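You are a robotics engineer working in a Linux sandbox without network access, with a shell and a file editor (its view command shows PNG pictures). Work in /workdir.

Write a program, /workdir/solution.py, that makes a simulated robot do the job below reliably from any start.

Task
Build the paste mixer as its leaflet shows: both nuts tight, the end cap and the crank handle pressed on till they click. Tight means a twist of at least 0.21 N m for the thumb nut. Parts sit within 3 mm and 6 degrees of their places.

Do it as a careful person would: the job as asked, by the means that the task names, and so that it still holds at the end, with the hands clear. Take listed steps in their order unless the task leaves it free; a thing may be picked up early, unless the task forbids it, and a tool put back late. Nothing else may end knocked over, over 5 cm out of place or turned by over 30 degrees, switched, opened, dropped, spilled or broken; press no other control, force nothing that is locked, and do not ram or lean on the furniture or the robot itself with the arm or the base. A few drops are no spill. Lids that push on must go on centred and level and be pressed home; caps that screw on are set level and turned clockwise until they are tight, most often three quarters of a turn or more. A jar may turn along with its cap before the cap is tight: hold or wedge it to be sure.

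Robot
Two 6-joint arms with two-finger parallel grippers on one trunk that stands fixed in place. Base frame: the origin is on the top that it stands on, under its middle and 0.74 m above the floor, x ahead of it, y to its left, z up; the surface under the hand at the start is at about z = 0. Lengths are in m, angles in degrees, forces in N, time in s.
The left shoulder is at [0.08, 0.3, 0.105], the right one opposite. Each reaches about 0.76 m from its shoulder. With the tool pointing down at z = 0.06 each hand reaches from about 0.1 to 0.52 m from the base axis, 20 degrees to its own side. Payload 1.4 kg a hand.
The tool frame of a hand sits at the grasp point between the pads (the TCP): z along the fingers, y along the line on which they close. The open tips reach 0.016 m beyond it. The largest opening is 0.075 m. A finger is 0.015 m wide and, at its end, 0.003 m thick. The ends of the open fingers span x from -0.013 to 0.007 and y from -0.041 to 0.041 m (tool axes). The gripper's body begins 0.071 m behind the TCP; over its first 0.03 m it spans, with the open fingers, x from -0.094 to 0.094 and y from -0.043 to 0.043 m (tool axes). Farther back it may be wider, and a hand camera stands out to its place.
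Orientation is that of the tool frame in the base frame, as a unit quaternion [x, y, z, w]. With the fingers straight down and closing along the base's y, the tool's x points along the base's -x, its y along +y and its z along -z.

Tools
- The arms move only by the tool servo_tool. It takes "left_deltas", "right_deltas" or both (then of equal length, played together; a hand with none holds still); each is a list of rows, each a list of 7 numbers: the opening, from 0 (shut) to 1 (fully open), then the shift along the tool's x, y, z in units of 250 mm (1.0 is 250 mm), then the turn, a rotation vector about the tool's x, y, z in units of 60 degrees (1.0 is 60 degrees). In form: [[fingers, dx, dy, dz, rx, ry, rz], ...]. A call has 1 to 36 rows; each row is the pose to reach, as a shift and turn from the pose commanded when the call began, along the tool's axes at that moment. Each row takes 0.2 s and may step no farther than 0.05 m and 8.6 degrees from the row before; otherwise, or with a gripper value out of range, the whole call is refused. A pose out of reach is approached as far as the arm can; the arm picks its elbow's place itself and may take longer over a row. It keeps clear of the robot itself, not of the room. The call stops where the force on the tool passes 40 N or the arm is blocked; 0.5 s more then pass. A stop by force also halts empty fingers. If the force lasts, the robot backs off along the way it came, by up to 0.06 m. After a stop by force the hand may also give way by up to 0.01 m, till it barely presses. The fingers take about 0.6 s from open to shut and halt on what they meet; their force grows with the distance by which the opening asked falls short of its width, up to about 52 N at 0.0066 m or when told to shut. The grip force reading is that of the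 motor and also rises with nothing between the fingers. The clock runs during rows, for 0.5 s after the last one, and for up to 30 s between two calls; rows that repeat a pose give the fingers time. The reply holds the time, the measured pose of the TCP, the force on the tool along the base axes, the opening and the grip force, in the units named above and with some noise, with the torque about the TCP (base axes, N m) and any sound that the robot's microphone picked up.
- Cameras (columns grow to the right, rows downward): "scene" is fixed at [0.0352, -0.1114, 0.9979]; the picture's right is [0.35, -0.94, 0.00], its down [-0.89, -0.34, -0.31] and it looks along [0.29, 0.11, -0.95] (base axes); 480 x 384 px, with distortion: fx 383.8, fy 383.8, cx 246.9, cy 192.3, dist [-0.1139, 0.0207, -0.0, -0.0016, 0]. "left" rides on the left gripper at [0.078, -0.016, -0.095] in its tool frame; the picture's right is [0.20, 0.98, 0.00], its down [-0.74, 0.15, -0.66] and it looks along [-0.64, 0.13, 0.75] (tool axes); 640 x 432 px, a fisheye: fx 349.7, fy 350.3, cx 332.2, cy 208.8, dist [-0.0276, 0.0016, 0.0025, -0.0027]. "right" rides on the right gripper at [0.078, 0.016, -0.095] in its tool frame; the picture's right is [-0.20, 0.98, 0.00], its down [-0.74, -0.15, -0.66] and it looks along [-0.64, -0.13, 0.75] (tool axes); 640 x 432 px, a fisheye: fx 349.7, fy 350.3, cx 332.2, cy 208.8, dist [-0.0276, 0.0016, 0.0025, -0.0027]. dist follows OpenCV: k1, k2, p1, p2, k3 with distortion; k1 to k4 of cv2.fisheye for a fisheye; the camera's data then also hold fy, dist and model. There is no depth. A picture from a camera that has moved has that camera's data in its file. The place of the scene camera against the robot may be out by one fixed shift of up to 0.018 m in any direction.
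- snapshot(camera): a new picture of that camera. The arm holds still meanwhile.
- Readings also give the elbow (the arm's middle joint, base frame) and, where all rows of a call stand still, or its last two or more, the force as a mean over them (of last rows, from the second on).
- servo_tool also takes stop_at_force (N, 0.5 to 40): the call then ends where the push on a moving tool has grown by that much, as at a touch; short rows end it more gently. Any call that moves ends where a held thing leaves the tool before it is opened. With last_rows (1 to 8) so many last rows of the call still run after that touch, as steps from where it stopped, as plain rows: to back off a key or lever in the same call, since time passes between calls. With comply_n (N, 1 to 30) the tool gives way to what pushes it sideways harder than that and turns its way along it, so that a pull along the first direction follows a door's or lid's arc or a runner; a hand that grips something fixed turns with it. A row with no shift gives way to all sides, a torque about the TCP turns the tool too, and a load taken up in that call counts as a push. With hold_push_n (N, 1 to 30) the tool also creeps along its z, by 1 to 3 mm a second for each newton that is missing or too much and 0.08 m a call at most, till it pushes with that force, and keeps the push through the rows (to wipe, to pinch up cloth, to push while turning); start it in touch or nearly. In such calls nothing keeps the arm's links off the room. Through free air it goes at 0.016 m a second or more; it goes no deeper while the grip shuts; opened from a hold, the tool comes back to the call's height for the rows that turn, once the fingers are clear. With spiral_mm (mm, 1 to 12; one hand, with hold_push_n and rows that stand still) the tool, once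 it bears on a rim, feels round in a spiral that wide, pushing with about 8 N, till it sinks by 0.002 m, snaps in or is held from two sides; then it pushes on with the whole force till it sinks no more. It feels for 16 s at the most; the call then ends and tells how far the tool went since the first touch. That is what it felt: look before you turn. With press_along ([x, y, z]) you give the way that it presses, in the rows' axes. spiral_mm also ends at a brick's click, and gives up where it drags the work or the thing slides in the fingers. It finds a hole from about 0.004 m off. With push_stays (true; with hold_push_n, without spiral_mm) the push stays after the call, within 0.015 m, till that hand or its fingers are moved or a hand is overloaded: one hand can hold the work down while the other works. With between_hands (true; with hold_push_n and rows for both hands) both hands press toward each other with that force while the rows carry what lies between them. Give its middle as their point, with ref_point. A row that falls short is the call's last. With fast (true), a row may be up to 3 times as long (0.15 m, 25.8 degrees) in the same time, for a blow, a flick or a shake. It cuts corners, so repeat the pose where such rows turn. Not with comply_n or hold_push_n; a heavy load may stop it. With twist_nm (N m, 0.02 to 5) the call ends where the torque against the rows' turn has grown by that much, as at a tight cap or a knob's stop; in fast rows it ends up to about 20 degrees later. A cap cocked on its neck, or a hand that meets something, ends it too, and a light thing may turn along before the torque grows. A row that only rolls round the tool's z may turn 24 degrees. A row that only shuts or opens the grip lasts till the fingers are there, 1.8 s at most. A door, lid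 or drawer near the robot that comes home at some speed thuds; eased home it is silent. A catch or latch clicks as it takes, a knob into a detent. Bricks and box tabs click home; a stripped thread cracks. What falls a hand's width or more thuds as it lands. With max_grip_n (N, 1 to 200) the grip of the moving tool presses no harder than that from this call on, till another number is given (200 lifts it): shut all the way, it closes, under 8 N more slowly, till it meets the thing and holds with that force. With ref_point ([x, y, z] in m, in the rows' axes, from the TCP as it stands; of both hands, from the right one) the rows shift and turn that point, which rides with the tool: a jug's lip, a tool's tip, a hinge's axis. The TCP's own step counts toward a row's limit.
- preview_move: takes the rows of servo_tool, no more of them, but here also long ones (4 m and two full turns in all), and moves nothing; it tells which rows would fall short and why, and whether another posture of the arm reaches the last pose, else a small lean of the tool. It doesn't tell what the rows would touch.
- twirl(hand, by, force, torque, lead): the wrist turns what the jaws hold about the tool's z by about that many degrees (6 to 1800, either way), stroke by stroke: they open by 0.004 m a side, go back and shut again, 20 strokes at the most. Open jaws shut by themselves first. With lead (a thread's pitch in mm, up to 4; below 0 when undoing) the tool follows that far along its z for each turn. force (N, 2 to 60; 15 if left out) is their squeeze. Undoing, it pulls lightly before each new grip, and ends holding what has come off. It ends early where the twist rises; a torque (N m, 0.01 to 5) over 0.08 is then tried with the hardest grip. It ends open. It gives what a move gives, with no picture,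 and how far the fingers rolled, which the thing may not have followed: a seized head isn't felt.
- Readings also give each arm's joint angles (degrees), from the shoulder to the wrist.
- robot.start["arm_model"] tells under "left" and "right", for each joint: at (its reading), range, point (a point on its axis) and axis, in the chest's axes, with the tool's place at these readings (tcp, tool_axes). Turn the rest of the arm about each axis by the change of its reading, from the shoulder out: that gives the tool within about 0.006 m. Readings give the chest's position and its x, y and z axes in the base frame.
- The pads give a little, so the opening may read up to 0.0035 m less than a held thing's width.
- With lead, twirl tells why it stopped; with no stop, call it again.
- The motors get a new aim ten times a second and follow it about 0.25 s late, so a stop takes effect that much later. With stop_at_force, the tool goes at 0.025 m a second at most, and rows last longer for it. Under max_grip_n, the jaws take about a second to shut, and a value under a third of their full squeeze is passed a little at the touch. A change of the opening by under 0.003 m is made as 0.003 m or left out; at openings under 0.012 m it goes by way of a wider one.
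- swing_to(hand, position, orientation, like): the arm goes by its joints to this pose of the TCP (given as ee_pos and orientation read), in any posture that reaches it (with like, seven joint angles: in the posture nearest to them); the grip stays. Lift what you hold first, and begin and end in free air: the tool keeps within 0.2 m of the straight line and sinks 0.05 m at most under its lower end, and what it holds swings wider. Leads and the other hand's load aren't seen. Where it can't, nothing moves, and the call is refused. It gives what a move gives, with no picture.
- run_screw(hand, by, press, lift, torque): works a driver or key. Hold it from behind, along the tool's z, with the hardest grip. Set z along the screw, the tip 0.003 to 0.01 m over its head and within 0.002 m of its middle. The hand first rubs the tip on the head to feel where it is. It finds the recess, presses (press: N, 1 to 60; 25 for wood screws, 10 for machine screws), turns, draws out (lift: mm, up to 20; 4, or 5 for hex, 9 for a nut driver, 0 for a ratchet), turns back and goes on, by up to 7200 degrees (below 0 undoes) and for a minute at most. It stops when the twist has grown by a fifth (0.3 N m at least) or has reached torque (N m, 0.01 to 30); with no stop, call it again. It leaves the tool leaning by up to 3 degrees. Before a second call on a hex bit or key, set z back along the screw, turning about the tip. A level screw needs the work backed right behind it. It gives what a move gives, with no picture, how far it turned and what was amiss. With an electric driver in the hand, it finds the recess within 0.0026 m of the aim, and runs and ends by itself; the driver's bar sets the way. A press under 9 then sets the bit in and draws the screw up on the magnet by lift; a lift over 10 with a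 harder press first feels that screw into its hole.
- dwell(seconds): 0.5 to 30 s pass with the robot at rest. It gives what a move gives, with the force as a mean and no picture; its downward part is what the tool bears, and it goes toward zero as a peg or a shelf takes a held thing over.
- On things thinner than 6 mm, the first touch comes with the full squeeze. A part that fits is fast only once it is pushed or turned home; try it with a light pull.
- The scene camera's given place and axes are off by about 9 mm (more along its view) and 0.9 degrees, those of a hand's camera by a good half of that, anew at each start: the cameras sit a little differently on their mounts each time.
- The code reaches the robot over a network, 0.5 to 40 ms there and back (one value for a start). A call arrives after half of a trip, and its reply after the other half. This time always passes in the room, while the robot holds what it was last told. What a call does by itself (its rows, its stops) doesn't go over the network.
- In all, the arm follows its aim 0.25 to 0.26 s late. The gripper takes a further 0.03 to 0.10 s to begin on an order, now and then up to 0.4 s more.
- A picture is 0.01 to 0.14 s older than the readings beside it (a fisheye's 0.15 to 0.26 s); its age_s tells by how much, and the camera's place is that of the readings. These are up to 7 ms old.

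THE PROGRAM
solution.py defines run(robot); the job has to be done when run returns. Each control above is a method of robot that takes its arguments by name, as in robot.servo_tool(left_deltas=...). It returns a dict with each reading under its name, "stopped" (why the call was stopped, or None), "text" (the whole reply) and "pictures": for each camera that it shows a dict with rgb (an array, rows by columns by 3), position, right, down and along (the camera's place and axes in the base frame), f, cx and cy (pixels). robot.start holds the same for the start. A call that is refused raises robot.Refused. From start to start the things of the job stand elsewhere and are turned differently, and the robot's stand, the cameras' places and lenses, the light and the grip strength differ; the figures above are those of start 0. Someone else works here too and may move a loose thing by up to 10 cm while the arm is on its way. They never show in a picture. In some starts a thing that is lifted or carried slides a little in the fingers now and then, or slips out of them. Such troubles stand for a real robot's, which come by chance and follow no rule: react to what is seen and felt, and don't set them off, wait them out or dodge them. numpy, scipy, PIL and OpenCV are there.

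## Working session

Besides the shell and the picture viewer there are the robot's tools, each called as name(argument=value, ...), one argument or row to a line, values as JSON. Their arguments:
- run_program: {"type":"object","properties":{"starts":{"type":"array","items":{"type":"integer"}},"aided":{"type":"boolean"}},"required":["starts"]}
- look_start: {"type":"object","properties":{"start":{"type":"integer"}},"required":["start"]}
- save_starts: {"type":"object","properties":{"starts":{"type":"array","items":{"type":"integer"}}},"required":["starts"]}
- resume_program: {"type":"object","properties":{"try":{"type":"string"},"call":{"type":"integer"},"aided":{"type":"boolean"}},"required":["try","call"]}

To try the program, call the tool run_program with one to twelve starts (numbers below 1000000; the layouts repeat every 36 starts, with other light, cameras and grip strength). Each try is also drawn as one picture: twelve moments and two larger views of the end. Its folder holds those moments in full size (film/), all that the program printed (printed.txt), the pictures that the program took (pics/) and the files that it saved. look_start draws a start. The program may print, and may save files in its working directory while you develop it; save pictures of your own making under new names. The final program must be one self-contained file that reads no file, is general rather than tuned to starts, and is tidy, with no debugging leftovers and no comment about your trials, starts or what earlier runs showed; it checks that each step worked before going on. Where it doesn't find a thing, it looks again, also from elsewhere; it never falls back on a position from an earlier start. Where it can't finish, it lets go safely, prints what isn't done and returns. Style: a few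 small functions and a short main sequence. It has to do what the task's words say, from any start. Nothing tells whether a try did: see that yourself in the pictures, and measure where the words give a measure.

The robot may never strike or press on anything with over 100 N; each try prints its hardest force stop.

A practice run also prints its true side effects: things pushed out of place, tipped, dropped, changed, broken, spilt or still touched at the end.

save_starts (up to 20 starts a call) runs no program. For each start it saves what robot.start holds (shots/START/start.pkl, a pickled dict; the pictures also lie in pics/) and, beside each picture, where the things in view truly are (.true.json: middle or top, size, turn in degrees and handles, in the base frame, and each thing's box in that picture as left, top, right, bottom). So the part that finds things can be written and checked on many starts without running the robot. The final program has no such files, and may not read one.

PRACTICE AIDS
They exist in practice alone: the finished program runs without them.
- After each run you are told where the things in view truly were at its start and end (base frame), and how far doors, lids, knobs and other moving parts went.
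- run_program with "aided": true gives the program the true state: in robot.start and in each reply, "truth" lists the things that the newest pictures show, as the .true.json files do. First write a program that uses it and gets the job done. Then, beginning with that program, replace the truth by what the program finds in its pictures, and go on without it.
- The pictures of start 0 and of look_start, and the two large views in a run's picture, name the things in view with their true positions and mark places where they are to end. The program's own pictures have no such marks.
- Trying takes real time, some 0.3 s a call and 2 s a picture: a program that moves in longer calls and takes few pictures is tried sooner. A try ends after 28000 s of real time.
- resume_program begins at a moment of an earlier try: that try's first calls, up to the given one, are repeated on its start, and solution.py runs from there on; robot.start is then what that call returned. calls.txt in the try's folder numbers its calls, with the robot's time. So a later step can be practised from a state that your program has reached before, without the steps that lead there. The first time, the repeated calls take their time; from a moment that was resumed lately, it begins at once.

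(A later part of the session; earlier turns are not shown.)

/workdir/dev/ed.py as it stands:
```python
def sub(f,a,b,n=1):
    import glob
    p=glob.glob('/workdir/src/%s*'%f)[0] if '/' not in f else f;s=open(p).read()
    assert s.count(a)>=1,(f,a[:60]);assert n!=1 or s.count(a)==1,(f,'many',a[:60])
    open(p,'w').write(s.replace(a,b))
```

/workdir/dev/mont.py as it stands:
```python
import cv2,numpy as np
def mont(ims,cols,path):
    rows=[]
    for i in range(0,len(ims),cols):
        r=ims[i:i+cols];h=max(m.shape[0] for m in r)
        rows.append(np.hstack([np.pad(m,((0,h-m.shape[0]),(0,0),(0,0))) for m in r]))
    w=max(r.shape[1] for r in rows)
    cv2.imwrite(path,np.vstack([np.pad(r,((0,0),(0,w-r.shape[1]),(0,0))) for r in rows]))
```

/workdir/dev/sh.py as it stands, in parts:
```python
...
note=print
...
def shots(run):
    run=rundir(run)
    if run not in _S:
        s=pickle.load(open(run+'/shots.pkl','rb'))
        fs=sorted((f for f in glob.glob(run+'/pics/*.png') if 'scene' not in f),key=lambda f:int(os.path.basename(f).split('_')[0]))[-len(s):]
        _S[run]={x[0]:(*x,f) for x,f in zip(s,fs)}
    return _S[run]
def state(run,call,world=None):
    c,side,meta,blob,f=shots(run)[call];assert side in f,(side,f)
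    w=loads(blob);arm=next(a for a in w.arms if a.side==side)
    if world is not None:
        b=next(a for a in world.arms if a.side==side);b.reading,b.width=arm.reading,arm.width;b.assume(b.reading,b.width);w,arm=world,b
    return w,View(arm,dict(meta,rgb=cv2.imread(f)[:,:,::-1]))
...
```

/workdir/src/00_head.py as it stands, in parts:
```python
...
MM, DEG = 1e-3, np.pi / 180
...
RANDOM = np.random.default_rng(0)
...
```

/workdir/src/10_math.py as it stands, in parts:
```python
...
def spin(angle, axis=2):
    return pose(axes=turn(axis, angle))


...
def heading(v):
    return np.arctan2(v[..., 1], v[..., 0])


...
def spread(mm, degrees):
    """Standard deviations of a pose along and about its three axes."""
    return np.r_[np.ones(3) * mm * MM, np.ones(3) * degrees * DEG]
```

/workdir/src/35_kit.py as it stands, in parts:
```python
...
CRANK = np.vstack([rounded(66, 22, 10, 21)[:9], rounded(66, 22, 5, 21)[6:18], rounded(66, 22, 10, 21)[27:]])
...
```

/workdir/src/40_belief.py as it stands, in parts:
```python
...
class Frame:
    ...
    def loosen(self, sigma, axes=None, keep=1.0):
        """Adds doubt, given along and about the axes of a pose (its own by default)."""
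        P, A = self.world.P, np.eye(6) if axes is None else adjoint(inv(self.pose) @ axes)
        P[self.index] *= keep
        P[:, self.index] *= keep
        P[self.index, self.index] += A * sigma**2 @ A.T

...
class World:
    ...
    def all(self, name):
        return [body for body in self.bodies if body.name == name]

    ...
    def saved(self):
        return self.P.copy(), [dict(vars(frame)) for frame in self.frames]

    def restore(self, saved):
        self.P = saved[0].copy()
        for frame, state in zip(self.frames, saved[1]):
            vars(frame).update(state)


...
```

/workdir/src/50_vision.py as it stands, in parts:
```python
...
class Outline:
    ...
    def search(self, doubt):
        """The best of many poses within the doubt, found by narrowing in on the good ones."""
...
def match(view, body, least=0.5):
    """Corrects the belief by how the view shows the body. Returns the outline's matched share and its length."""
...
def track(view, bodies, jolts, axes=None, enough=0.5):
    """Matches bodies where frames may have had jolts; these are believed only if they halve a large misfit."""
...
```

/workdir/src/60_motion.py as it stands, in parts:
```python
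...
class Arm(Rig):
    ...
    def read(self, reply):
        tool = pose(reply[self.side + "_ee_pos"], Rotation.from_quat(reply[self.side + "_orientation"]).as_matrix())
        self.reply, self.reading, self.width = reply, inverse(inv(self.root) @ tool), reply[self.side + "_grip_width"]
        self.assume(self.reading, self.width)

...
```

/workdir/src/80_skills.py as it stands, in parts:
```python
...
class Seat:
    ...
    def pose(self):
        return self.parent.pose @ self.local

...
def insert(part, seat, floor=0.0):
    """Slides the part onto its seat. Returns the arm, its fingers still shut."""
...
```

```bash
cd /workdir && cat src/60_motion.py; grep -h -A6 "press the handle" runs/05[01]_*/out.txt | grep -E "press" | cut -c1-150 | head -90
```

```text
# ---------------------------------------------------------------- moving

WIDEST = 75 * MM
ROW_UNITS, ROW_LIMITS = spread(250, 60), np.array([45 * MM, 8.2 * DEG])


def hand_balls(width):
    """Balls (x, y, z, radius) that cover the hand with its camera, in the tool frame."""
    balls = [[x, y, -84 - x / 14, 24 - x / 42] for x in (-6, -32, -58, -84) for y in (-33, 0, 33)]
    balls += [[-44, 0, -125, 44], [86, 12, -105, 23], [86, -12, -105, 23]]
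    balls += [[x, 0, -115, 18] for x in (10, 35, 60)]
    for z in (14.5, 10, 5, -1, -8, -16, -25, -35, -46, -58):
        back, front, face, thick = (np.interp(z, FINGER[:, 0], column) for column in FINGER.T[1:])
        across = np.linspace(back + thick / 2, front - thick / 2, int((front - back) / max(5, 0.9 * thick)) + 1)
        balls += [[x, side * (width / MM / 2 + face + thick / 2), z, thick * 0.55] for x in across for side in (1, -1)]
    return np.array(balls) * MM


def arm_balls(q):
    """Centres of balls that cover the elbow, the wrist and the motor that stands out from it."""
    points, axes, _ = chain(q)
    return np.concatenate([points[..., 2:5, :], points[..., 4:, :] - [[0.04], [0.07]] * axes[..., 4:5, :]], -2)


def room(world, points, radii, ignore=()):
    """The least gap between each set of balls and the table or any body."""
    gaps = points[..., 2].copy()
    for body in world.bodies:
        if body.known and body not in ignore:
            local = moved(inv(body.pose), points)
            near = (np.abs(local - body.middle) - body.size / 2).max(-1) < radii + 20 * MM
            for solid in body.solids if near.any() else []:
                gaps[near] = np.minimum(gaps[near], solid.gap(local[near]))
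    return np.minimum((gaps - radii).min(-1), 20 * MM)


def aloofness(points):
    """How far points are from the zones round its trunk and its arms' feet that the robot keeps its hands out of."""
    beyond = lambda points, corner: norm(np.maximum(np.abs(points) - np.array(corner) * MM, 0), axis=-1)
    foot = np.abs(points) - [0.06, 0.3, 0]
    return np.min([beyond(points, [30, 30, 30]), beyond(foot, [25, 99, 42]), beyond(foot, [0, 0, 117]) - 39 * MM], 0) - 21 * MM


def through(points):
    """Closely spaced joint angles along straight legs."""
    legs = [np.linspace(a, b, int(norm((b - a) * [3, 3, 3, 2, 2, 1]) / (5 * DEG)) + 2)[1:] for a, b in zip(points, points[1:])]
    return np.vstack([points[0], *legs])


def thinned(path):
    """As few of the poses as the limits for one row allow."""
    kept = [path[0]]
    for here, beyond in zip(path[1:], path[2:]):
        if (norm(to_twist(inv(kept[-1]) @ beyond).reshape(2, 3), axis=1) > ROW_LIMITS).any():
            kept.append(here)
    return np.array(kept[1:] + [path[-1]])


class Arm(Rig):
    """Moves one arm. Poses are true ones, in the base frame; aim is the pose last commanded, as the motors read."""

    def __init__(self, world, robot, side):
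        super().__init__(world, side)
        self.robot, self.opening, self.load, self.blocked = robot, WIDEST, None, []
        self.mirror = np.array([self.sign, 1, 1, 1, self.sign, self.sign])
        self.read(robot.start)
        self.aim, self.lead, self.adrift = forward(self.reading), np.zeros(6), False

    def read(self, reply):
        tool = pose(reply[self.side + "_ee_pos"], Rotation.from_quat(reply[self.side + "_orientation"]).as_matrix())
        self.reply, self.reading, self.width = reply, inverse(inv(self.root) @ tool), reply[self.side + "_grip_width"]
        self.assume(self.reading, self.width)

    def ask(self, control, **arguments):
        try:
            reply = control(**arguments)
        except self.robot.Refused as refusal:
            raise Setback(str(refusal))
        self.world.clicks += any(sound in str(reply.get("heard")) for sound in ("snap", "click"))
        return reply

    def snap(self):
        """Pictures are a little older than the readings, so the arm comes to rest first."""
        self.read(self.ask(self.robot.dwell, seconds=0.5))
        self.view = View(self, self.ask(self.robot.snapshot, camera=self.side)["pictures"][self.side])
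        return self.view

    def play(self, path, **options):
        """Sends poses as rows. Returns why the arm stopped early, if it did."""
        for poses in np.array_split(path, -(-len(path) // 36)):
            rows = np.c_[np.full(len(poses), self.opening / WIDEST), to_twist(inv(self.aim) @ poses) / ROW_UNITS]
            self.read(self.ask(self.robot.servo_tool, **{self.side + "_deltas": rows.tolist()}, **options))
            if self.reply["stopped"] or "out of reach" in self.reply["text"]:
                self.aim, self.adrift = forward(self.reading), True
                return self.reply["stopped"] or "out of reach"
            self.aim = poses[-1]
        return None

    def follow(self, points, **options):
        return self.play(thinned(forward(through([inverse(self.aim), *points]))), **options)

    def room(self, T, width=None, ignore=(), laden=True):
        balls = hand_balls(max(self.width, self.opening) if width is None else width)
        own = (aloofness(moved(self.root @ forward(self.reading_for(T)), balls[:, :3])) - balls[:, 3]).min(-1)
        if self.load and laden:
            balls = np.vstack([balls, np.insert(moved(self.load.local, self.load.points), 3, self.load.sway, 1)])
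        joints = moved(self.foot.pose, arm_balls(inverse(inv(self.foot.pose) @ T)))
        points, radii = np.concatenate([moved(T, balls[:, :3]), joints], -2), np.r_[balls[:, 3], 60 * MM, [42 * MM] * 4]
        return np.minimum(own, room(self.world, points, radii, (self.hand, *self.fingers, self.load, *ignore)))

    def route(self, goal):
        """Joint angles to pass on a free way to the goal; the detour grows until there is one."""
        start = inverse(self.aim)
        gaps = lambda q: np.minimum(self.room(self.pose_at(q)), 12 * MM + 0.2 * fold(q))
        ends = gaps(np.array([start, goal]))
        for k, detour in enumerate(np.linspace(0, 1, 330) ** 0.7):
            shares = np.array([[RANDOM.uniform(0, 0.4)], [RANDOM.uniform(0.6, 1)]])
            sideways = RANDOM.normal([0, -40, -10, 0, 0, 0] if k % 4 else 0, [15, 20, 25, 20, 15, 15], (2, 6)) * DEG
            points = [start, *np.clip(start + shares * (goal - start) + detour * sideways, LOW + DEG, HIGH - DEG), goal]
            path = through(points)
            places = forward(path)[:, :3, 3]
            away = norm(places[:, None] - places[[0, -1]], axis=2)
            if (gaps(path) > np.minimum((ends - MM + 0.15 * away).min(1), 12 * MM)).all():
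                return points[1:]
        return None

    def travel(self, goal):
        self.lead = np.zeros(6)
        self.get_clear()
        way = self.route(goal)
        stopped = self.follow(way) if way else "no free way for the arm"
        if stopped:
            if not self.load:
                self.blocked.append(self.pose_at(goal))
            raise Setback(stopped)
        if self.adrift:
            T = self.root @ self.aim
            note("drift", show(inv(self.aim) @ forward(self.reading)))  #DEV
            self.read(self.ask(self.robot.swing_to, hand=self.side, like=self.reply[self.side + "_joint angles"],
                               position=T[:3, 3].tolist(), orientation=Rotation.from_matrix(T[:3, :3]).as_quat().tolist()))
            note("after", show(inv(self.aim) @ forward(self.reading)))  #DEV
            self.adrift = False
        self.expect_at(self.pose_at(goal))

    def expect_at(self, T):
        """Backs off if the hand is farther from the pose than friction and its load account for."""
        allowed = 6 * MM + (1.8 if self.load else 0.6) * DEG * norm((T - self.root)[:3, 3])
        if self.adrift or norm((self.hand.pose - T)[:3, 3]) > allowed:
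            self.lead = np.zeros(6)
            self.blocked.append(T)
            self.lift(5 * MM)
            raise Setback("something is in the arm's way")

    def glide(self, *poses, opening=None, pace=10 * MM, **options):
        """Sets the fingers, then moves the hand along straight lines through the poses, by so much a row at most."""
        path = [self.aim]
        if opening is not None:
            path, self.opening = 2 * path, min(opening, WIDEST)
        for T in poses:
            q = self.reading_for(T) + self.lead
            start, goal = path[-1], forward(np.clip(q, LOW, HIGH))
            if norm((goal - forward(q))[:3, 3]) > 6 * MM:
                raise Setback("the arm does not reach so far")
            twist = to_twist(inv(start) @ goal)
            count = int(max(norm(twist[:3]) / pace, norm(twist[3:]) / ROW_LIMITS[1] / (3 if options.get("fast") else 1))) + 1
            path += list(start @ from_twist(np.outer(np.arange(1, count + 1) / count, twist)))
        return self.play(np.array(path[1:]), **options)

    def leaning(self, T, force):
        """The pose to make for, so that the hand exerts a force while something holds it at T."""
        q = self.reading_for(T)
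        return self.pose_at(q + lead_for(q, force))

    def lift(self, height, **options):
        """Raises the hand by so much, or as far as the arm reaches."""
        poses = rise(np.linspace(0, height, 9)) @ self.hand.pose
        reached = np.cumprod(slack(self.reading_for(poses[1:])) > 0)
        self.glide(poses[reached.sum()], pace=15 * MM, **options)

    def get_clear(self):
        """Raises the hand, and what it holds, off the posts and out from between things."""
        heights = np.arange(0, 131, 10) * MM
        gaps = np.minimum(self.room(rise(heights) @ self.hand.pose), 12 * MM)
        passable = np.cumprod(gaps > min(gaps[0], 3 * MM) - 3 * MM)
        height = heights[np.where(passable, gaps - 0.01 * heights, -np.inf).argmax()]
        if height:
            self.lift(height)

    def settle(self, T, within):
        """Goes to the pose and leads the command until friction leaves the hand's load close enough, seen from above."""
        load = self.load.local if self.load else np.eye(4)
        for _ in range(7):
            held_back = self.glide(T) or norm((self.aim - forward(self.reading))[:3, 3]) > 6.5 * MM
            if held_back or norm(((self.hand.pose - T) @ load)[:3, 3] * [1, 1, 0.4]) < within:
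                break
            self.lead = np.clip(self.lead + 0.5 * (self.reading_for(T) - self.reading), -1.5 * DEG, 1.5 * DEG)

    def park(self):
        """Draws the arm back, and outward as far as the wall allows."""
        goals = np.radians([[yaw, -40, 112, 84, 0, 0] for yaw in (25, 10)]) * self.mirror
        goal = goals[self.room(self.pose_at(goals), WIDEST).argmax()]
        if norm(goal - self.reading) > 5 * DEG:
            self.travel(goal)

    @property
    def empty(self):
        return self.width < 1.8 * MM

    @property
    def pads(self):
        return self.hand.pose @ pose(PAD)

    @property
    def other(self):
        return next(arm for arm in self.world.arms if arm is not self)
[1058] press the handle left cost 1.5 tilt 20
[1066] press 3 [-1.4 0.9 -1.5] [-4.3, 5.4, -2.0] [(0.148, -85.0, 5)]
[1067] press 6 [ 0. 0.4 -2. ] [0.1, -0.5, 4.9] [(0.148, -85.0, 5)]
[1068] press 9 [ 0. 1.8 -2.6] [2.0, -2.4, 8.5] [(0.148, -85.0, 5)]
[1069] press 12 [-0.1 0.5 -3.9] [1.5, -1.2, 10.1] [(0.148, -85.0, 5)]
[1093] press the handle right cost 0.8 tilt 15
[1101] press 3 [-0.4 -0.1 -1.3] [0.2, 0.4, 0.6] [(0.148, -92.0, 5)]
[1102] press 6 [-0.8 -0.3 -2.5] [-0.3, -1.1, 3.1] [(0.148, -92.0, 5)]
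[1103] press 9 [-1.2 -0.5 -2.8] [1.0, 0.2, 6.4] [(0.148, -92.0, 5)]
[1104] press 12 [-1.6 -0. -3.7] [-1.4, -1.3, 6.6] [(0.148, -92.0, 5)]
[1105] press 15 [-0.9 -1.5 -4.9] [1.2, 0.6, 13.6] [(0.148, -93.0, 5)]
[1143] press the handle right cost 2.4 tilt 25
[1151] press 3 [-1.2 -1.1 -0.8] [2.8, 3.1, 4.5] [(0.148, -90.0, 6)]
[1152] press 6 [-1.8 -0.5 -1.8] [-1.7, -0.8, 1.8] [(0.148, -90.0, 6)]
[1153] press 9 [-1.5 -0.7 -2.6] [-1.1, -0.7, 5.3] [(0.148, -90.0, 6)]
[1154] press 12 [-2. -0.8 -3.1] [-1.6, -1.5, 6.3] [(0.148, -90.0, 7)]
[1155] press 15 [-2.3 -0.4 -3.6] [0.6, 0.5, 11.5] [(0.148, -90.0, 7)]
[1156] press 18 [-2.7 -0.7 -4.6] [2.2, 1.0, 13.8] [(0.148, -90.0, 7)]
[1126] press the handle left cost 2.4 tilt 25
[1134] press 3 [-0.6 0.1 -0.6] [0.6, 0.4, 1.6] [(0.148, -84.0, 5)]
[1135] press 6 [-0.7 0.4 -1.1] [1.1, -0.7, 4.5] [(0.148, -84.0, 5)]
[1136] press 9 [-1. 0.8 -2.2] [-3.7, 3.8, 2.2] [(0.148, -84.0, 5)]
[1137] press 12 [-1.4 0.4 -2.6] [2.5, -2.4, 11.7] [(0.148, -84.0, 5)]
[1138] press 15 [-1.7 1.2 -3.1] [2.3, -2.8, 13.9] [(0.148, -84.0, 5)]
[1139] press 18 [-3. 1.1 -4. ] [1.1, 0.0, 14.4] [(0.148, -84.0, 5)]
[1175] press the handle left cost 1.0 tilt 15
[1182] press 3 [-1.5 -0.3 -1.5] [-1.1, -0.5, 0.1] [(0.148, -96.0, 5)]
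[1183] press 6 [-2.4 -1.2 -2.2] [2.3, 0.7, 5.8] [(0.148, -96.0, 5)]
[1184] press 9 [-3.6 -0.3 -3. ] [0.7, -0.5, 7.6] [(0.148, -96.0, 5)]
[1185] press 12 [-6.4 0.6 -3.9] [-1.1, -0.3, 9.5] [(0.148, -96.0, 7)]
[1186] press 15 [-7.3 -0.4 -5.2] [-3.1, -1.2, 8.8] [(0.148, -96.0, 8)]
[1143] press the handle left cost 1.4 tilt 20
[1150] press 3 [-1.1 0. -0.8] [-3.9, 4.9, -3.3] [(0.148, -100.0, 5)]
[1151] press 6 [-2. 0.1 -1.1] [1.8, -2.7, 5.8] [(0.148, -100.0, 5)]
[1152] press 9 [-2.6 0.6 -1.9] [1.3, -0.8, 7.3] [(0.148, -100.0, 6)]
[1153] press 12 [-3. 1.4 -3.1] [2.1, -2.0, 9.4] [(0.148, -100.0, 7)]
[1345] press the handle right cost 3.8 tilt 30
[1356] press 3 [-0.9 -1. -1.6] [2.3, 1.4, 4.3] [(0.148, -91.0, 5)]
[1357] press 6 [-1.4 -1. -2.5] [-1.3, -0.5, 3.6] [(0.148, -91.0, 5)]
[1358] press 9 [-1.9 -1.3 -3.3] [-1.2, -1.5, 6.4] [(0.148, -91.0, 5)]
[1359] press 12 [-3.3 -0.5 -3.5] [2.6, 1.9, 11.2] [(0.148, -91.0, 5)]
[1360] press 15 [-3. -1.8 -5.1] [2.0, 4.0, 13.7] [(0.148, -91.0, 5)]
[1075] press the handle right cost 2.2 tilt 25
[1083] press 3 [ 0.4 -1.7 -1.2] [-0.3, 0.0, 1.4] [(0.148, -89.0, 5)]
[1084] press 6 [ 0.2 -1.5 -1.7] [2.0, 1.0, 4.7] [(0.148, -89.0, 5)]
[1085] press 9 [ 0.5 -1.8 -2.2] [0.3, 0.6, 6.3] [(0.148, -89.0, 6)]
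[1086] press 12 [ 1. -2. -3.] [-3.1, -4.4, 6.0] [(0.148, -89.0, 6)]
[1087] press 15 [ 1.3 -2.1 -3.4] [0.9, 1.2, 11.6] [(0.148, -89.0, 7)]
[1088] press 18 [ 1.7 -2.3 -4. ] [0.2, 0.5, 14.2] [(0.148, -89.0, 8)]
[1109] press the handle left cost 1.9 tilt 20
[1121] press 3 [-0.5 0. -0.4] [2.0, -1.9, 4.0] [(0.148, -87.0, 5)]
[1122] press 6 [-1.3 -0.9 -1.2] [3.6, -2.3, 6.7] [(0.148, -87.0, 5)]
[1123] press 9 [-0.9 -0.7 -1.7] [3.7, -3.4, 10.1] [(0.148, -87.0, 5)]
[1124] press 12 [-1.1 -0.4 -2.4] [-0.4, 3.0, 6.6] [(0.148, -87.0, 5)]
[1125] press 15 [-0.8 0.2 -3.2] [1.6, -1.6, 12.7] [(0.148, -87.0, 6)]
[1126] press 18 [-1.4 0.1 -3.7] [1.5, -2.7, 15.7] [(0.148, -87.0, 6)]
[1094] press the handle left cost 0.7 tilt 15
[1100] press 3 [-1.2 -0.4 -0.7] [0.5, 0.6, 1.0] [(0.148, -90.0, 5)]
[1101] press 6 [-1.5 -0.5 -1.7] [0.6, -0.5, 4.5] [(0.148, -90.0, 5)]
[1102] press 9 [-1.8 -1. -2.3] [0.5, 0.5, 6.8] [(0.148, -90.0, 6)]
[1103] press 12 [-3.2 -0.8 -2.7] [-1.0, 0.0, 7.2] [(0.148, -90.0, 6)]
[1104] press 15 [-3.6 -1.8 -3.3] [2.6, 0.8, 13.7] [(0.148, -91.0, 7)]
[1046] press the handle right cost 1.7 tilt 20
[1055] press 3 [-3.1 -1.9 -2. ] [-0.6, -1.5, -1.0] [(0.148, -87.0, 6)]
[1056] press 6 [-3. -2. -3.] [-0.3, -0.6, 4.4] [(0.148, -87.0, 6)]
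[1057] press 9 [-3.1 -2.6 -3.9] [-1.2, -0.9, 6.2] [(0.148, -87.0, 6)]
[1058] press 12 [-3.3 -2.8 -4.7] [2.6, 2.9, 11.1] [(0.148, -87.0, 6)]
[1059] press 15 [-4.3 -2.8 -6. ] [2.7, 2.1, 13.0] [(0.148, -87.0, 7)]
[1111] press the handle left cost 2.7 tilt 25
[1119] press 3 [-2.4 2.2 -2.1] [3.7, -3.2, 4.0] [(0.148, -88.0, 5)]
[1120] press 6 [-1.4 1.7 -2.8] [1.4, -1.6, 6.0] [(0.148, -88.0, 6)]
[1121] press 9 [-2.1 2.6 -4.6] [-1.2, -0.1, 4.0] [(0.148, -88.0, 5)]
[1087] press the handle right cost 0.5 tilt 15
[1097] press 3 [-1. -0.1 -0.6] [1.8, 0.1, 1.7] [(0.148, -86.0, 5)]
[1098] press 6 [-0.7 -1.2 -1.1] [-0.1, -0.4, 3.0] [(0.148, -86.0, 5)]
[1099] press 9 [-0.5 -0.7 -1.6] [2.0, 0.6, 6.0] [(0.148, -86.0, 5)]
[1100] press 12 [ 0.1 -1.3 -3.3] [-0.7, 0.3, 8.7] [(0.148, -86.0, 5)]
[1139] press the handle right cost 1.2 tilt 20
[1147] press 3 [-0.6 -1.1 -5.7] [-1.6, -0.4, -1.3] [(0.148, -100.0, 7)]
[1148] press 6 [ -2.8 -1.8 -17.4] [-4.0, -2.2, -3.4] [(0.148, -108.0, 8)]
[1149] press 9 [ -5.6 -4.6 -26.7] [0.8, 0.5, 1.8] [(0.147, -115.0, 8)]
[1109] press the handle right cost 0.6 tilt 15
[1116] press 3 [-0.4 -1.1 -0.8] [0.6, 1.5, 3.6] [(0.148, -81.0, 5)]
[1117] press 6 [-1.1 -0.1 -1.4] [2.6, 1.0, 5.2] [(0.148, -81.0, 5)]
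[1118] press 9 [-1.9 0.4 -1.9] [0.9, -0.6, 7.7] [(0.148, -81.0, 5)]
[1119] press 12 [-1.9 0.8 -2.4] [-1.0, -1.1, 8.3] [(0.148, -81.0, 6)]
[1120] press 15 [-2.1 -1. -3.4] [0.9, 0.7, 13.5] [(0.148, -82.0, 6)]
[1071] press the handle left cost 2.1 tilt 20
[1078] press 3 [ 0.1 0. -0.6] [1.7, -1.8, 5.7] [(0.148, -88.0, 5)]
[1079] press 6 [-1.5 -0.2 -1.2] [1.5, -0.1, 6.1] [(0.148, -88.0, 5)]
```

```bash
cd /workdir && cat dev/sum.py; cat dev/hooks.py | head -120; sed -n 1,150p src/50_vision.py
```

```text
"""sum.py RUNPREFIX : one-line-per-trouble summary"""
import sys,glob,re
for d in sorted(glob.glob('/workdir/runs/%s_start*'%sys.argv[1]),key=lambda d:int(d.split('start')[1])):
    try:L=open(d+'/out.txt').read().splitlines()
    except Exception: print(d,'no out');continue
    print('##',d.split('/')[-1],L[-1][:80]);step='';rubs={};stops=[];ev={}
    for l in L:
        if '=== STEP' in l: step=' '.join(l.split(' t ')[0].split()[3:])
        if ' rub ' in l: k=step.split()[0];rubs[k]=rubs.get(k,0)+1
        if ' plan ' in l and ' stop ' in l: stops.append(step)
        if 'Traceback' in l: print('  ',step,'|',l[-330:])
        elif 'SETBACK' in l or '!!' in l or 'LIMIT' in l:
            m=re.match(r'\[(\d+)\] (.*)',l)
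            t=re.sub(r'[-\d.,\[\]]+ ?','',m[2].replace('servo_tool ','').replace('SETBACK ',''))[:60]
            ev.setdefault((step,t),[]).append(m[1])
    for (s,t),c in ev.items():print('  ',s,'|',t,'@'+','.join(c[:6]))
    print('   last',step,'| rubs',' '.join('%s:%d'%x for x in rubs.items()),'| relays',' '.join(s.split()[0] for s in stops))


# ---- dev hooks
import pickle, time, base64, zlib, io, traceback
np.set_printoptions(precision=1, suppress=True, linewidth=200, legacy='1.25')
class D: f=None; calls=0; t=0; shots=[]; world=None; truth={}; t0=time.time(); robot=None
def show(T): return to_twist(T)*np.r_[[1e3]*3,[1/DEG]*3]
def note(*a):
    if D.f is None: D.f=open('out.txt','w')
    print('[%d]'%D.calls,' '.join(' '.join(str(x) for x in a).split()),file=D.f,flush=True)
class Spy:
    def __init__(s,r): s.r=r; s.start=r.start; s.Refused=r.Refused
    def __getattr__(s,name):
        def call(**kw):
            o=getattr(s.r,name)(**kw); D.calls+=1; D.t=o.get('t',D.t)
            ex=[(k,v) for k,v in o.items() if 'reach' in k or 'sound' in k or 'heard' in k or 'micro' in k]
            if 'click' in o.get('text','') or 'thud' in o.get('text','') or 'crack' in o.get('text',''): ex=ex or o['text'][-200:]
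            if o.get('stopped') or ex: note('  !!',name,str(o.get('stopped'))[:110],ex or '')
            if time.time()-D.t0>LIMIT: note('LIMIT'); raise KeyboardInterrupt
            if o.get('truth'):
                D.truth=o['truth'];ts={t['name']:t for t in D.truth}
                if 'mixer base' in ts and 'mixer bowl' in ts:
                    b,c=ts['mixer base'],ts['mixer bowl'];v=np.r_[(np.array(c['centre'])-b['centre'])[:2]/MM,c['yaw']/2,np.array(b['centre'][:2])/MM]
                    if norm(v[:2])<9 and c['centre'][2]<.042 and np.abs(v-getattr(D,'bowl',0)).max()>.9: D.bowl=v;note('  BOWL',v[:2],c['yaw'],v[3:],b['yaw'],b['tilt'])
            return o
        return call
class Pk(pickle.Pickler):
    def persistent_id(s,o):
        if isinstance(o,Spy): return 'robot'
        if isinstance(o,type) and globals().get(o.__name__) is o and o.__name__!='Rotation': return 'class '+o.__name__
        if isinstance(o,View): return 'none'
        if isinstance(o,list):
            for k,v in SHAPES.items():
                if o is v: return 'shape '+k
class Upk(pickle.Unpickler):
    def persistent_load(s,p):
        return D.robot if p=='robot' else None if p=='none' else SHAPES[p[6:]] if p[:5]=='shape' else globals()[p[6:]]
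_sinit=Solid.__init__
Solid.__getstate__=lambda s:s.args
_SC={}
def _sset(s,st):
    key=pickle.dumps(st)
    if key not in _SC: _sinit(s,*st[0],**st[1]); _SC[key]=vars(s)
    vars(s).update(_SC[key])
Solid.__setstate__=_sset
def dumps(w): b=io.BytesIO(); Pk(b).dump(w); return zlib.compress(b.getvalue(),1)
def loads(b):
    w=Upk(io.BytesIO(zlib.decompress(b))).load()
    for a in w.arms: vars(a).setdefault('blocked',[])
    for a in w.bodies: vars(a).setdefault('trusted',False); vars(a).setdefault('handled',False); vars(a).setdefault('sway',0.06*max(a.size[0]-.1,0))
    return w
def checkpoint(world,k,name):
    note('=== STEP',k,name,'t %.0f real %.0f cpu %.0f'%(D.t,time.time()-D.t0,time.process_time()))
    open('cp%02d.bin'%k,'wb').write(dumps(world))
    if k>=STOP: raise KeyboardInterrupt
def resume(world):
    if not RESUME: return -1
    w=loads(base64.b64decode(RESUME[1])); vars(world).update(vars(w)); world.world=world
    for f in world.frames:
        f.world=world
        if f.parent is w: f.parent=world
    for a in world.arms:
        a.world=world
        if a.side+'_ee_pos' in D.robot.start: a.read(D.robot.start)
    D.calls=RESUME[2]
    return RESUME[0]
_vi=View.__init__
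def _vinit(s,arm,picture):
    _vi(s,arm,picture); s.call=D.calls
    if D.robot: D.shots.append((D.calls,arm.side,{k:v for k,v in picture.items() if k!='rgb'},dumps(arm.world)))
View.__init__=_vinit
_run=run
def run(robot):
    D.robot=Spy(robot); D.t0=time.time()
    try: _run(D.robot); tilts('end')
    except KeyboardInterrupt: pass
    except Exception: note(traceback.format_exc()); raise
    finally:
        note('END t %.0f real %.0f cpu %.0f'%(D.t,time.time()-D.t0,time.process_time())); pickle.dump(D.shots,open('shots.pkl','wb')); pickle.dump(D.plays,open('plays.pkl','wb'))
NAMES={'mixer base':'base','mixer bowl':'bowl','gear deck':'deck','gear cover':'cover','crank arm':'crank','thumb nut':'nut','crank handle':'handle','end cap':'cap'}
def err(part):
    """belief minus truth, in the mixer base's axes"""
    if not D.truth: return ''
    base=part.world.all('base')[0]
    for t in D.truth:
        if t['name'] in('mixer base','base'): D.base=pose([*t['centre'][:2],0],turn(2,(t['yaw']%180-180)*DEG))
    c=[t for t in D.truth if NAMES.get(t['name'],t['name'])==part.name]
    if not c or not hasattr(D,'base'): return '| -'
    me=moved(inv(base.pose),part.centre)[0];d=lambda t:me-moved(inv(D.base),np.array(t['centre']))[0]
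    t=min(c,key=lambda t:norm(d(t)));R=(inv(base.pose)@part.pose)[:3,:3]
    s='| err %s tilt %.0f/%d'%(d(t)/MM,np.arccos(min(R[2,2],1))/DEG,t['tilt'])
    if part.name not in ROUND or part.name=='beater': s+=' dyaw %.0f'%(wrapped(heading(R[:,0])-t['yaw']*DEG+heading(D.base[:3,0]),np.pi/2)/DEG)
    return s
def tilts(label,names=('drive gear','crank','cap','handle','bowl')):
    if not D.truth: return
    old=D.truth;D.robot.snapshot(camera='scene');ts={NAMES.get(t['name'],t['name']):t for t in D.truth};D.truth=old
    if 'base' in ts: D.base=pose([*ts['base']['centre'][:2],0],turn(2,(ts['base']['yaw']%180-180)*DEG))
    note('TILTS',label,*['%s %s %d;'%(n,moved(inv(D.base),np.array(t['centre']))[0]/MM,t['tilt']) for n,t in ts.items() if n in names and (t['centre'][2]>.03) or n in GRIPS and 2<t['tilt']<45])
D.plays=[]
_play=Arm.play
def _p(s,path,**o):
    r=_play(s,path,**o);D.plays.append((D.calls,s.side,inverse(s.aim),s.reading,np.r_[s.reply[s.side+'_force'],s.reply[s.side+'_moment']],r,s.reply['text']));return r
Arm.play=_p
_inst=install
def install(world,name,skill,seat):
    if RESUME and not seat.part and all(b.fitted for b in world.all(name)): seat.part=world.all(name)[0]
    _inst(world,name,skill,seat)
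# ---------------------------------------------------------------- seeing

OPPONENT = np.float32([[0.15, 0.15, 0.15], [1, -1, 0], [0.45, 0.45, -0.9]])


def tone(rgb):
    """Brightness, redness and yellowness on a log scale, where light and colour cast only add a constant."""
    return np.log(np.float32(rgb) + 12) @ OPPONENT.T


def sample(image, pixels):
    return cv2.remap(image, np.float32(pixels), None, cv2.INTER_LINEAR, borderMode=cv2.BORDER_REPLICATE)


def likeness(seen, expected):
    """1 where a step in tone is the expected one, 0 where there is none, below 0 where it is the reverse."""
    dot = lambda a, b: np.einsum("...c,...c->...", a, b)
    return 2 * dot(seen, expected) / (dot(seen, seen) + dot(expected, expected))


def unclipped(rgb):
    """Gives back to pixels at the top of the camera's range what a pale, warm thing in strong light has lost there."""
    glare = np.clip((np.float32(rgb[..., :2].min(-1, keepdims=True)) - 243) / 12, 0, 1)
    return np.uint16(rgb * (1 + glare * np.float32([0.3, 0.27, 0.08])))


class View:
    """A picture of a hand camera, with the arm's readings at that time."""

    def __init__(self, arm, picture):
        self.arm, self.reading, self.width = arm, arm.reading, arm.width
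        self.focal, self.axis = np.array([picture["f"], picture["fy"]]), np.array([picture["cx"], picture["cy"]])
        self.lens = np.r_[picture["dist"][::-1], 1]
        self.rgb = unclipped(np.ascontiguousarray(picture["rgb"]))
        self.soft = cv2.GaussianBlur(self.rgb, (0, 0), 0.8)
        self.clear = np.uint8(self.shows(np.indices(self.rgb.shape[1::-1]).T)).copy()
        for body in arm.fingers:
            points = np.vstack([solid.points for solid in body.solids])
            pixels = np.int32(self.project(moved(inv(arm.camera.local) @ body.local, points)))
            for z in np.arange(-0.06, 0.02, 0.01):
                cv2.fillConvexPoly(self.clear, cv2.convexHull(pixels[np.abs(points[:, 2] - z) < 0.009]), 0)
        rail = np.c_[np.full(9, 0.01), np.linspace(-0.08, 0.08, 9), np.full(9, -0.055)]
        rail = self.project(moved(inv(arm.camera.local), rail))
        cv2.fillPoly(self.clear, [np.int32(np.vstack([rail, rail[::-1] + [0, 300]]))], 0)
        self.clear = cv2.erode(self.clear, np.ones((9, 9)))
        self.gain = np.float32(GREY / (np.median(self.rgb[self.clear > 0][::50], 0) + 1))

    def tones(self, pixels):
        return tone(sample(self.soft, pixels) * self.gain)

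    def recall(self):
        self.arm.assume(self.reading, self.width)
        return self.arm.camera.pose

    def project(self, points):
        out = np.hypot(points[..., 0], points[..., 1]) + 1e-12
        angle = np.arctan2(out, points[..., 2])
        bent = angle * np.polyval(self.lens, np.minimum(angle, 1.3) ** 2)
        return points[..., :2] * (bent / out)[..., None] * self.focal + self.axis

    def shows(self, pixels, border=5):
        inside = (pixels > border) & (pixels < np.array(self.rgb.shape[1::-1]) - border)
        return inside.all(-1) & (norm((pixels - self.axis) / self.focal, axis=-1) < 0.98)


class Outline:
    """The edges of a body that a view ought to show, each with the step in tone across it."""

    def __init__(self, view, body, solids=None):
        camera, T = view.recall(), body.pose
        self.view, self.base = view, inv(camera) @ T
        solids = [solid for solid in solids or body.solids if solid.paint]
        pieces = [solid.outline(inv(self.base)[:3, 3]) for solid in solids]
        points, tangents, normals = (np.vstack(a) for a in zip(*pieces))
        paints = np.repeat([solid.paint for solid in solids], [len(p[0]) for p in pieces], 0)
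        pixels, ahead, beside = (view.project(moved(self.base, points + d)) for d in (0, tangents, 0.1 * MM * normals))
        clear, behind = backdrop(body.world, camera[:3, 3], moved(T, points + 0.6 * MM * normals))
        steps = tone(paints) - tone(behind)
        keep = clear & view.shows(pixels) & (norm(steps, axis=1) > 0.1)
        across = unit((ahead - pixels)[:, ::-1] * [1, -1])
        across *= np.sign(np.sum(across * (beside - pixels), 1, keepdims=True))
        self.points, self.across, self.steps = points[keep], across[keep], steps[keep]
        self.lengths = np.minimum(norm(ahead - pixels, axis=1), 6)[keep]
        self.length = self.lengths.sum()

    def placed(self, twist):
        """The points' pixels once the body has moved by a twist, and how they follow a further one."""
        twists = twist + np.vstack([np.zeros(6), 1e-5 * np.eye(6)])
        pixels = self.view.project(moved(self.base @ from_twist(twists), self.points))
        return pixels[0], (pixels[1:] - pixels[0]) / 1e-5

    def search(self, doubt):
        """The best of many poses within the doubt, found by narrowing in on the good ones."""
        values, vectors = np.linalg.eigh(doubt)
        root = (vectors * np.sqrt(np.abs(values))).T
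        some = np.searchsorted(np.cumsum(self.lengths), (np.arange(90) + 0.5) / 90 * self.length)
        best, scatter = np.zeros(6), 2.25 * np.eye(6)
        for _ in range(8):
            pixels, J = self.placed(best @ root)
            pixels, J, across = pixels[some], np.tensordot(root, J[:, some], 1), self.across[some]
            slide = np.einsum("knc,nc->nk", J, across)
            reach = np.sqrt(np.mean(np.sum(slide @ scatter * slide, 1)))
            if reach < 1.2:
                break
            tries = RANDOM.multivariate_normal(np.zeros(6), scatter, 300)
            at, apart = pixels + np.tensordot(tries, J, 1), np.clip(reach / 3, 1.5, 12) * across
            seen = self.view.tones(at - apart) - self.view.tones(at + apart)
            scores = likeness(seen, self.steps[some]).mean(1) - 0.004 * np.sum((best + tries) ** 2, 1)
            good = tries[np.argsort(-scores)[:24]]
            best, scatter = best + good[:8].mean(0), np.cov(good.T) + 0.02 * scatter
        return best @ root

    def edges(self, pixels, reach):
        """How far out from each pixel its edge lies, and whether there is one."""
        offsets = np.arange(-reach - 3, reach + 3.1, 0.5)
        colours = sample(self.view.rgb, pixels[:, None] + offsets[:, None] * self.across[:, None]) * self.view.gain
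        tones = tone(gaussian_filter1d(colours, 1.2, axis=1))
        steps = tones[:, 3:-9] - tones[:, 9:-3]
        strength = np.einsum("nkc,nc->nk", steps, unit(self.steps))
        rows, peak = np.arange(len(pixels)), (strength * (1 - 0.3 * (offsets[6:-6] / reach) ** 2)).argmax(1)
        window = colours[rows[:, None], peak[:, None] + np.arange(13)] @ OPPONENT.T
        profile = np.einsum("nkc,nc->nk", window, window[:, -4:].mean(1) - window[:, :4].mean(1))
        slope = np.maximum(gaussian_filter1d(profile, 1, axis=1, order=1), 0) ** 2 + 1e-9
        out = offsets[peak] + slope @ np.arange(13) / slope.sum(1) / 2 + 0.4 * norm(self.steps[:, 1:], axis=1)
        return out, (likeness(steps[rows, peak], self.steps) > 0.3) & (np.abs(out) < reach)

    def fit(self, doubt):
        """Lays the outline on the picture's edges and returns the share of it that found one."""
        if self.length < 25:
            return 0.0
        twist = self.search(doubt)
        for reach in (4, 3, 2.5):
            pixels, J = self.placed(twist)
            out, found = self.edges(pixels, reach)
            A = np.einsum("knc,nc->nk", J, self.across)
            wanted = out + A @ twist
            for _ in range(3):
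                weights = found * self.lengths / (1 + (out / (reach / 4)) ** 2) ** 2 * 60 / (self.length + 150)
                swell = weights / (weights.sum() + 0.35**-2)
                B = (A - swell @ A).T * weights
                self.information, self.pull = B @ A, B @ wanted
                twist = np.linalg.solve(np.eye(6) + doubt @ self.information, doubt @ self.pull)
                out = wanted - A @ twist
                out -= swell @ out
        self.twist, self.good = twist, found & (np.abs(out) < 1.0)  #DEV
        return self.lengths @ (found & (np.abs(out) < 1.0)) / self.length


def backdrop(world, eye, points, ignore=()):
    """Whether the eye sees each point, and the paint of what lies behind it."""
```

```bash
cd /workdir && cp -r src bak/src_051 && cat dev/ed.py && python3 - <<'E'
import sys; sys.path.insert(0,'/workdir/dev')
from ed import sub
sub('55','''def sight_rim(view, bowl, seat):''','''def sight_crank(view, crank):
    """The crank turns freely, so where it does not match it is looked for round its shaft."""
    world, drive = crank.world, crank.parent
    before, hub = world.saved(), pose(drive.local[:3, 3])
    share, length = match(view, crank)
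    best = 0.55, before
    for angle in np.radians(np.arange(-90, 91, 6)) if share < 0.35 and length > 100 else []:
        world.restore(before)
        drive.local = hub @ spin(angle) @ inv(hub) @ drive.local
        drive.loosen(spread(0, [0.5, 0.5, 3]))
        crank.loosen(spread(0.5, [2, 2, 0]))
        best = max(best, (match(view, crank)[0], world.saved()), key=lambda outcome: outcome[0])
    if best[0] > 0.55: note("  CRANK SWUNG %.2f -> %.2f" % (share, best[0]))  #DEV
    world.restore(best[1])


def sight_rim(view, bowl, seat):''')
E
cat > /tmp/t.py <<'E'
import sys; sys.path.insert(0,'/workdir/dev')
import sh
from sh import *
import re
sh.note=lambda *a:None
for d in sorted(glob.glob('/workdir/runs/051_*')):
    txt=open(d+'/out.txt').read()
    m=re.search(r'\[(\d+)\] === STEP 16',txt)
    if not m: continue
    row=[]
    for c in [c for c in shots(d) if c>int(m[1])][:(16 if '361' in d else 40)]:
        w,v=state(d,c); crank=w.all('crank')[0]; drive=crank.parent; base=w.all('base')[0]
        mixer=w.framework
        track(v,mixer,{mixer[0]: spread([2, 2, 0], [0, 0, 1]), v.arm.hand: spread([2, 2, 1], 0.6)})
        s,l=match(v,crank,9)
        if l<100: continue
        ang=lambda:heading((inv(base.pose)@crank.pose)[:3,0])/DEG
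        a0=ang(); b=w.saved(); t=time.process_time(); sight_crank(v,crank); a1=ang(); w.restore(b)
        hub=pose(drive.local[:3,3]); drive.local=hub@spin(RANDOM.choice([-20,20])*DEG)@inv(hub)@drive.local
        s2=match(v,crank,9)[0]
        sight_crank(v,crank); a2=ang()
        row.append('%d:%.2f %.0f>%.0f|%.2f>%.0f'%(c,s,a0,a1,s2,a2))
    print(d[-8:],'  '.join(row), '%.1fs'%(time.process_time()-t))
E
python3 /tmp/t.py
```

```text
def sub(f,a,b,n=1):
    import glob
    p=glob.glob('/workdir/src/%s*'%f)[0] if '/' not in f else f;s=open(p).read()
    assert s.count(a)>=1,(f,a[:60]);assert n!=1 or s.count(a)==1,(f,'many',a[:60])
    open(p,'w').write(s.replace(a,b))
start160 976:0.81 -0>-0|0.12>-0  982:0.82 -0>-0|0.08>-1  990:0.55 -1>-1|0.05>-1  1008:0.65 -1>-1|0.03>3  1032:0.45 -1>-1|0.12>-0  1037:0.90 1>1|0.12>1  1046:0.05 1>3|0.07>3  1064:0.62 1>1|0.11>2  1068:0.19 1>3|0.17>3  1071:0.24 1>4|0.09>4  1076:0.42 1>1|0.03>3  1083:0.65 2>2|0.20>2 0.7s
start357 1015:0.80 0>0|0.93>20  1029:0.77 0>0|0.67>-20  1033:0.82 0>0|0.19>-0  1039:0.88 0>0|0.16>-0  1050:0.86 0>0|0.16>0  1071:0.66 0>0|0.13>-2  1111:0.06 0>3|0.10>2  1126:0.71 0>0|0.13>3  1131:0.68 0>0|0.05>2  1134:0.56 0>0|0.16>2  1140:0.40 0>2|0.04>3  1147:0.76 1>1|0.22>2 0.7s
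start359 1015:0.83 -3>-3|0.21>-0  1020:0.92 -3>-3|0.26>-0  1029:0.78 -3>-3|0.17>-1  1048:0.81 -3>-3|0.11>0  1069:0.73 -3>-3|0.27>1  1075:0.79 -2>-2|0.18>-1  1087:0.73 -2>-2|0.22>2  1105:0.31 -2>5|0.16>5  1109:0.32 -2>5|0.10>5  1112:0.48 -2>-2|0.09>5  1117:0.44 -2>-2|0.15>5  1124:0.87 2>2|0.71>22  1127:0.62 2>2|0.33>6 0.4s
start361 1074:0.83 0>0|0.12>0  1080:0.79 0>0|0.17>-1  1088:0.82 0>0|0.09>-0  1102:0.92 0>0|0.07>0  1122:0.64 0>0|0.40>-2  1129:0.56 -1>-1|0.22>-5  1139:0.39 -1>-1|0.26>0  1154:0.07 -1>-20|0.60>-21 0.5s
start364 947:0.86 -3>-3|0.15>-1  953:0.87 -3>-3|0.16>-1  963:0.84 -3>-3|0.10>-0  981:0.65 -3>-3|0.10>-1  1027:0.58 -3>-3|0.14>0  1032:0.48 -1>-1|0.11>1  1047:0.53 -1>-1|0.09>0  1064:0.55 -0>-0|0.17>-1  1082:0.62 -0>-0|0.06>-1  1097:0.60 -0>-0|0.12>-1  1109:0.56 -0>-0|0.05>-0  1125:0.78 -0>-0|0.05>-1  1129:0.86 -0>-0|0.12>-1  1132:0.88 -0>-0|0.14>-1  1139:0.88 -0>-0|0.16>-1  1146:0.83 -1>-1|0.65>19  1149:0.70 1>1|0.40>21 0.0s
start366 973:0.95 -0>-0|0.30>-0  977:0.99 -0>-0|0.21>-0  987:0.93 -0>-0|0.20>-0  1006:0.92 -0>-0|0.11>-0  1071:0.11 -0>1|0.05>1  1087:0.69 -0>-0|0.06>1  1092:0.79 -0>-0|0.07>1  1095:0.89 -0>-0|0.05>1  1101:0.80 -0>-0|0.03>1  1108:0.82 0>0|0.59>20 0.1s
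start369 944:0.87 -0>-0|0.12>-1  950:0.82 -0>-0|0.19>-1  959:0.67 -0>-0|0.12>-1  977:0.63 -0>-0|0.03>0  998:0.67 -0>-0|0.11>20  1005:0.54 1>1|0.15>0  1018:0.07 1>3|0.00>3  1038:0.88 1>1|0.15>3  1043:0.85 1>1|0.02>2  1046:0.50 1>1|0.10>3  1051:0.36 1>1|0.14>3  1058:0.82 2>2|0.20>2  1062:0.82 1>1|0.16>2 0.4s
start373 1056:0.89 1>1|0.15>0  1062:0.83 1>1|0.13>-0  1072:0.95 1>1|0.06>1  1089:0.92 1>1|0.13>2  1140:0.88 1>1|0.10>1  1161:0.77 1>1|0.07>2  1180:0.68 1>1|0.13>-1  1184:0.91 1>1|0.16>0  1187:0.85 1>1|0.13>1  1194:0.96 1>1|0.05>1  1201:0.98 1>1|0.80>21 0.1s
start377 1040:0.97 0>0|0.12>-0  1046:0.96 0>0|0.11>-1  1053:0.90 -0>-0|0.15>1  1072:0.95 -0>-0|0.18>1  1110:0.13 1>3|0.00>3  1129:0.65 1>1|0.11>3  1134:0.09 1>4|0.10>4  1137:0.11 1>5|0.12>5  1142:0.09 1>5|0.06>5  1149:0.76 3>3|0.13>3 0.7s
start380 1039:0.92 0>0|0.04>2  1046:0.86 0>0|0.02>2  1053:0.84 1>1|0.13>1  1076:0.63 1>1|0.07>1  1080:0.95 1>1|0.02>5  1095:0.78 1>1|0.11>1  1099:0.53 1>1|0.10>1  1117:0.28 1>3|0.07>3  1132:0.79 1>1|0.16>2  1136:0.72 1>1|0.08>3  1139:0.66 1>1|0.17>3  1143:0.66 1>1|0.05>3  1150:0.88 1>1|0.57>-19  1153:0.72 -1>-1|0.20>3 0.5s
start382 1004:0.84 -0>-0|0.12>1  1008:0.77 -0>-0|0.21>1  1015:0.81 -0>-0|0.10>2  1034:0.62 -0>-0|0.08>1  1053:0.52 -0>-0|0.19>1  1057:0.57 1>1|0.13>1  1068:0.18 1>4|0.07>4  1089:0.80 1>1|0.06>3  1093:0.49 1>1|0.11>5  1096:0.36 1>5|0.16>4  1102:0.33 1>5|0.19>5  1109:0.84 2>2|0.36>4  1112:0.45 1>1|0.49>21 0.0s
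start394 1024:0.90 -0>-0|0.10>-1  1028:0.85 -0>-0|0.11>-1  1041:0.87 -0>-0|0.08>-0  1059:0.86 -0>-0|0.08>-0  1092:0.86 -0>-0|0.60>-20  1095:1.00 -0>-0|0.56>20  1102:1.00 -0>-0|0.60>20  1106:0.91 -0>-0|0.58>20  1110:0.93 -0>-0|0.14>0  1115:0.95 0>0|0.10>-20  1124:0.78 0>0|0.04>1  1141:0.45 0>0|0.10>-0  1145:0.28 0>0|0.07>0  1148:0.36 0>1|0.07>1  1155:0.30 0>1|0.04>1  1162:0.78 0>0|0.25>0  1165:0.77 1>1|0.18>0 0.5s
```

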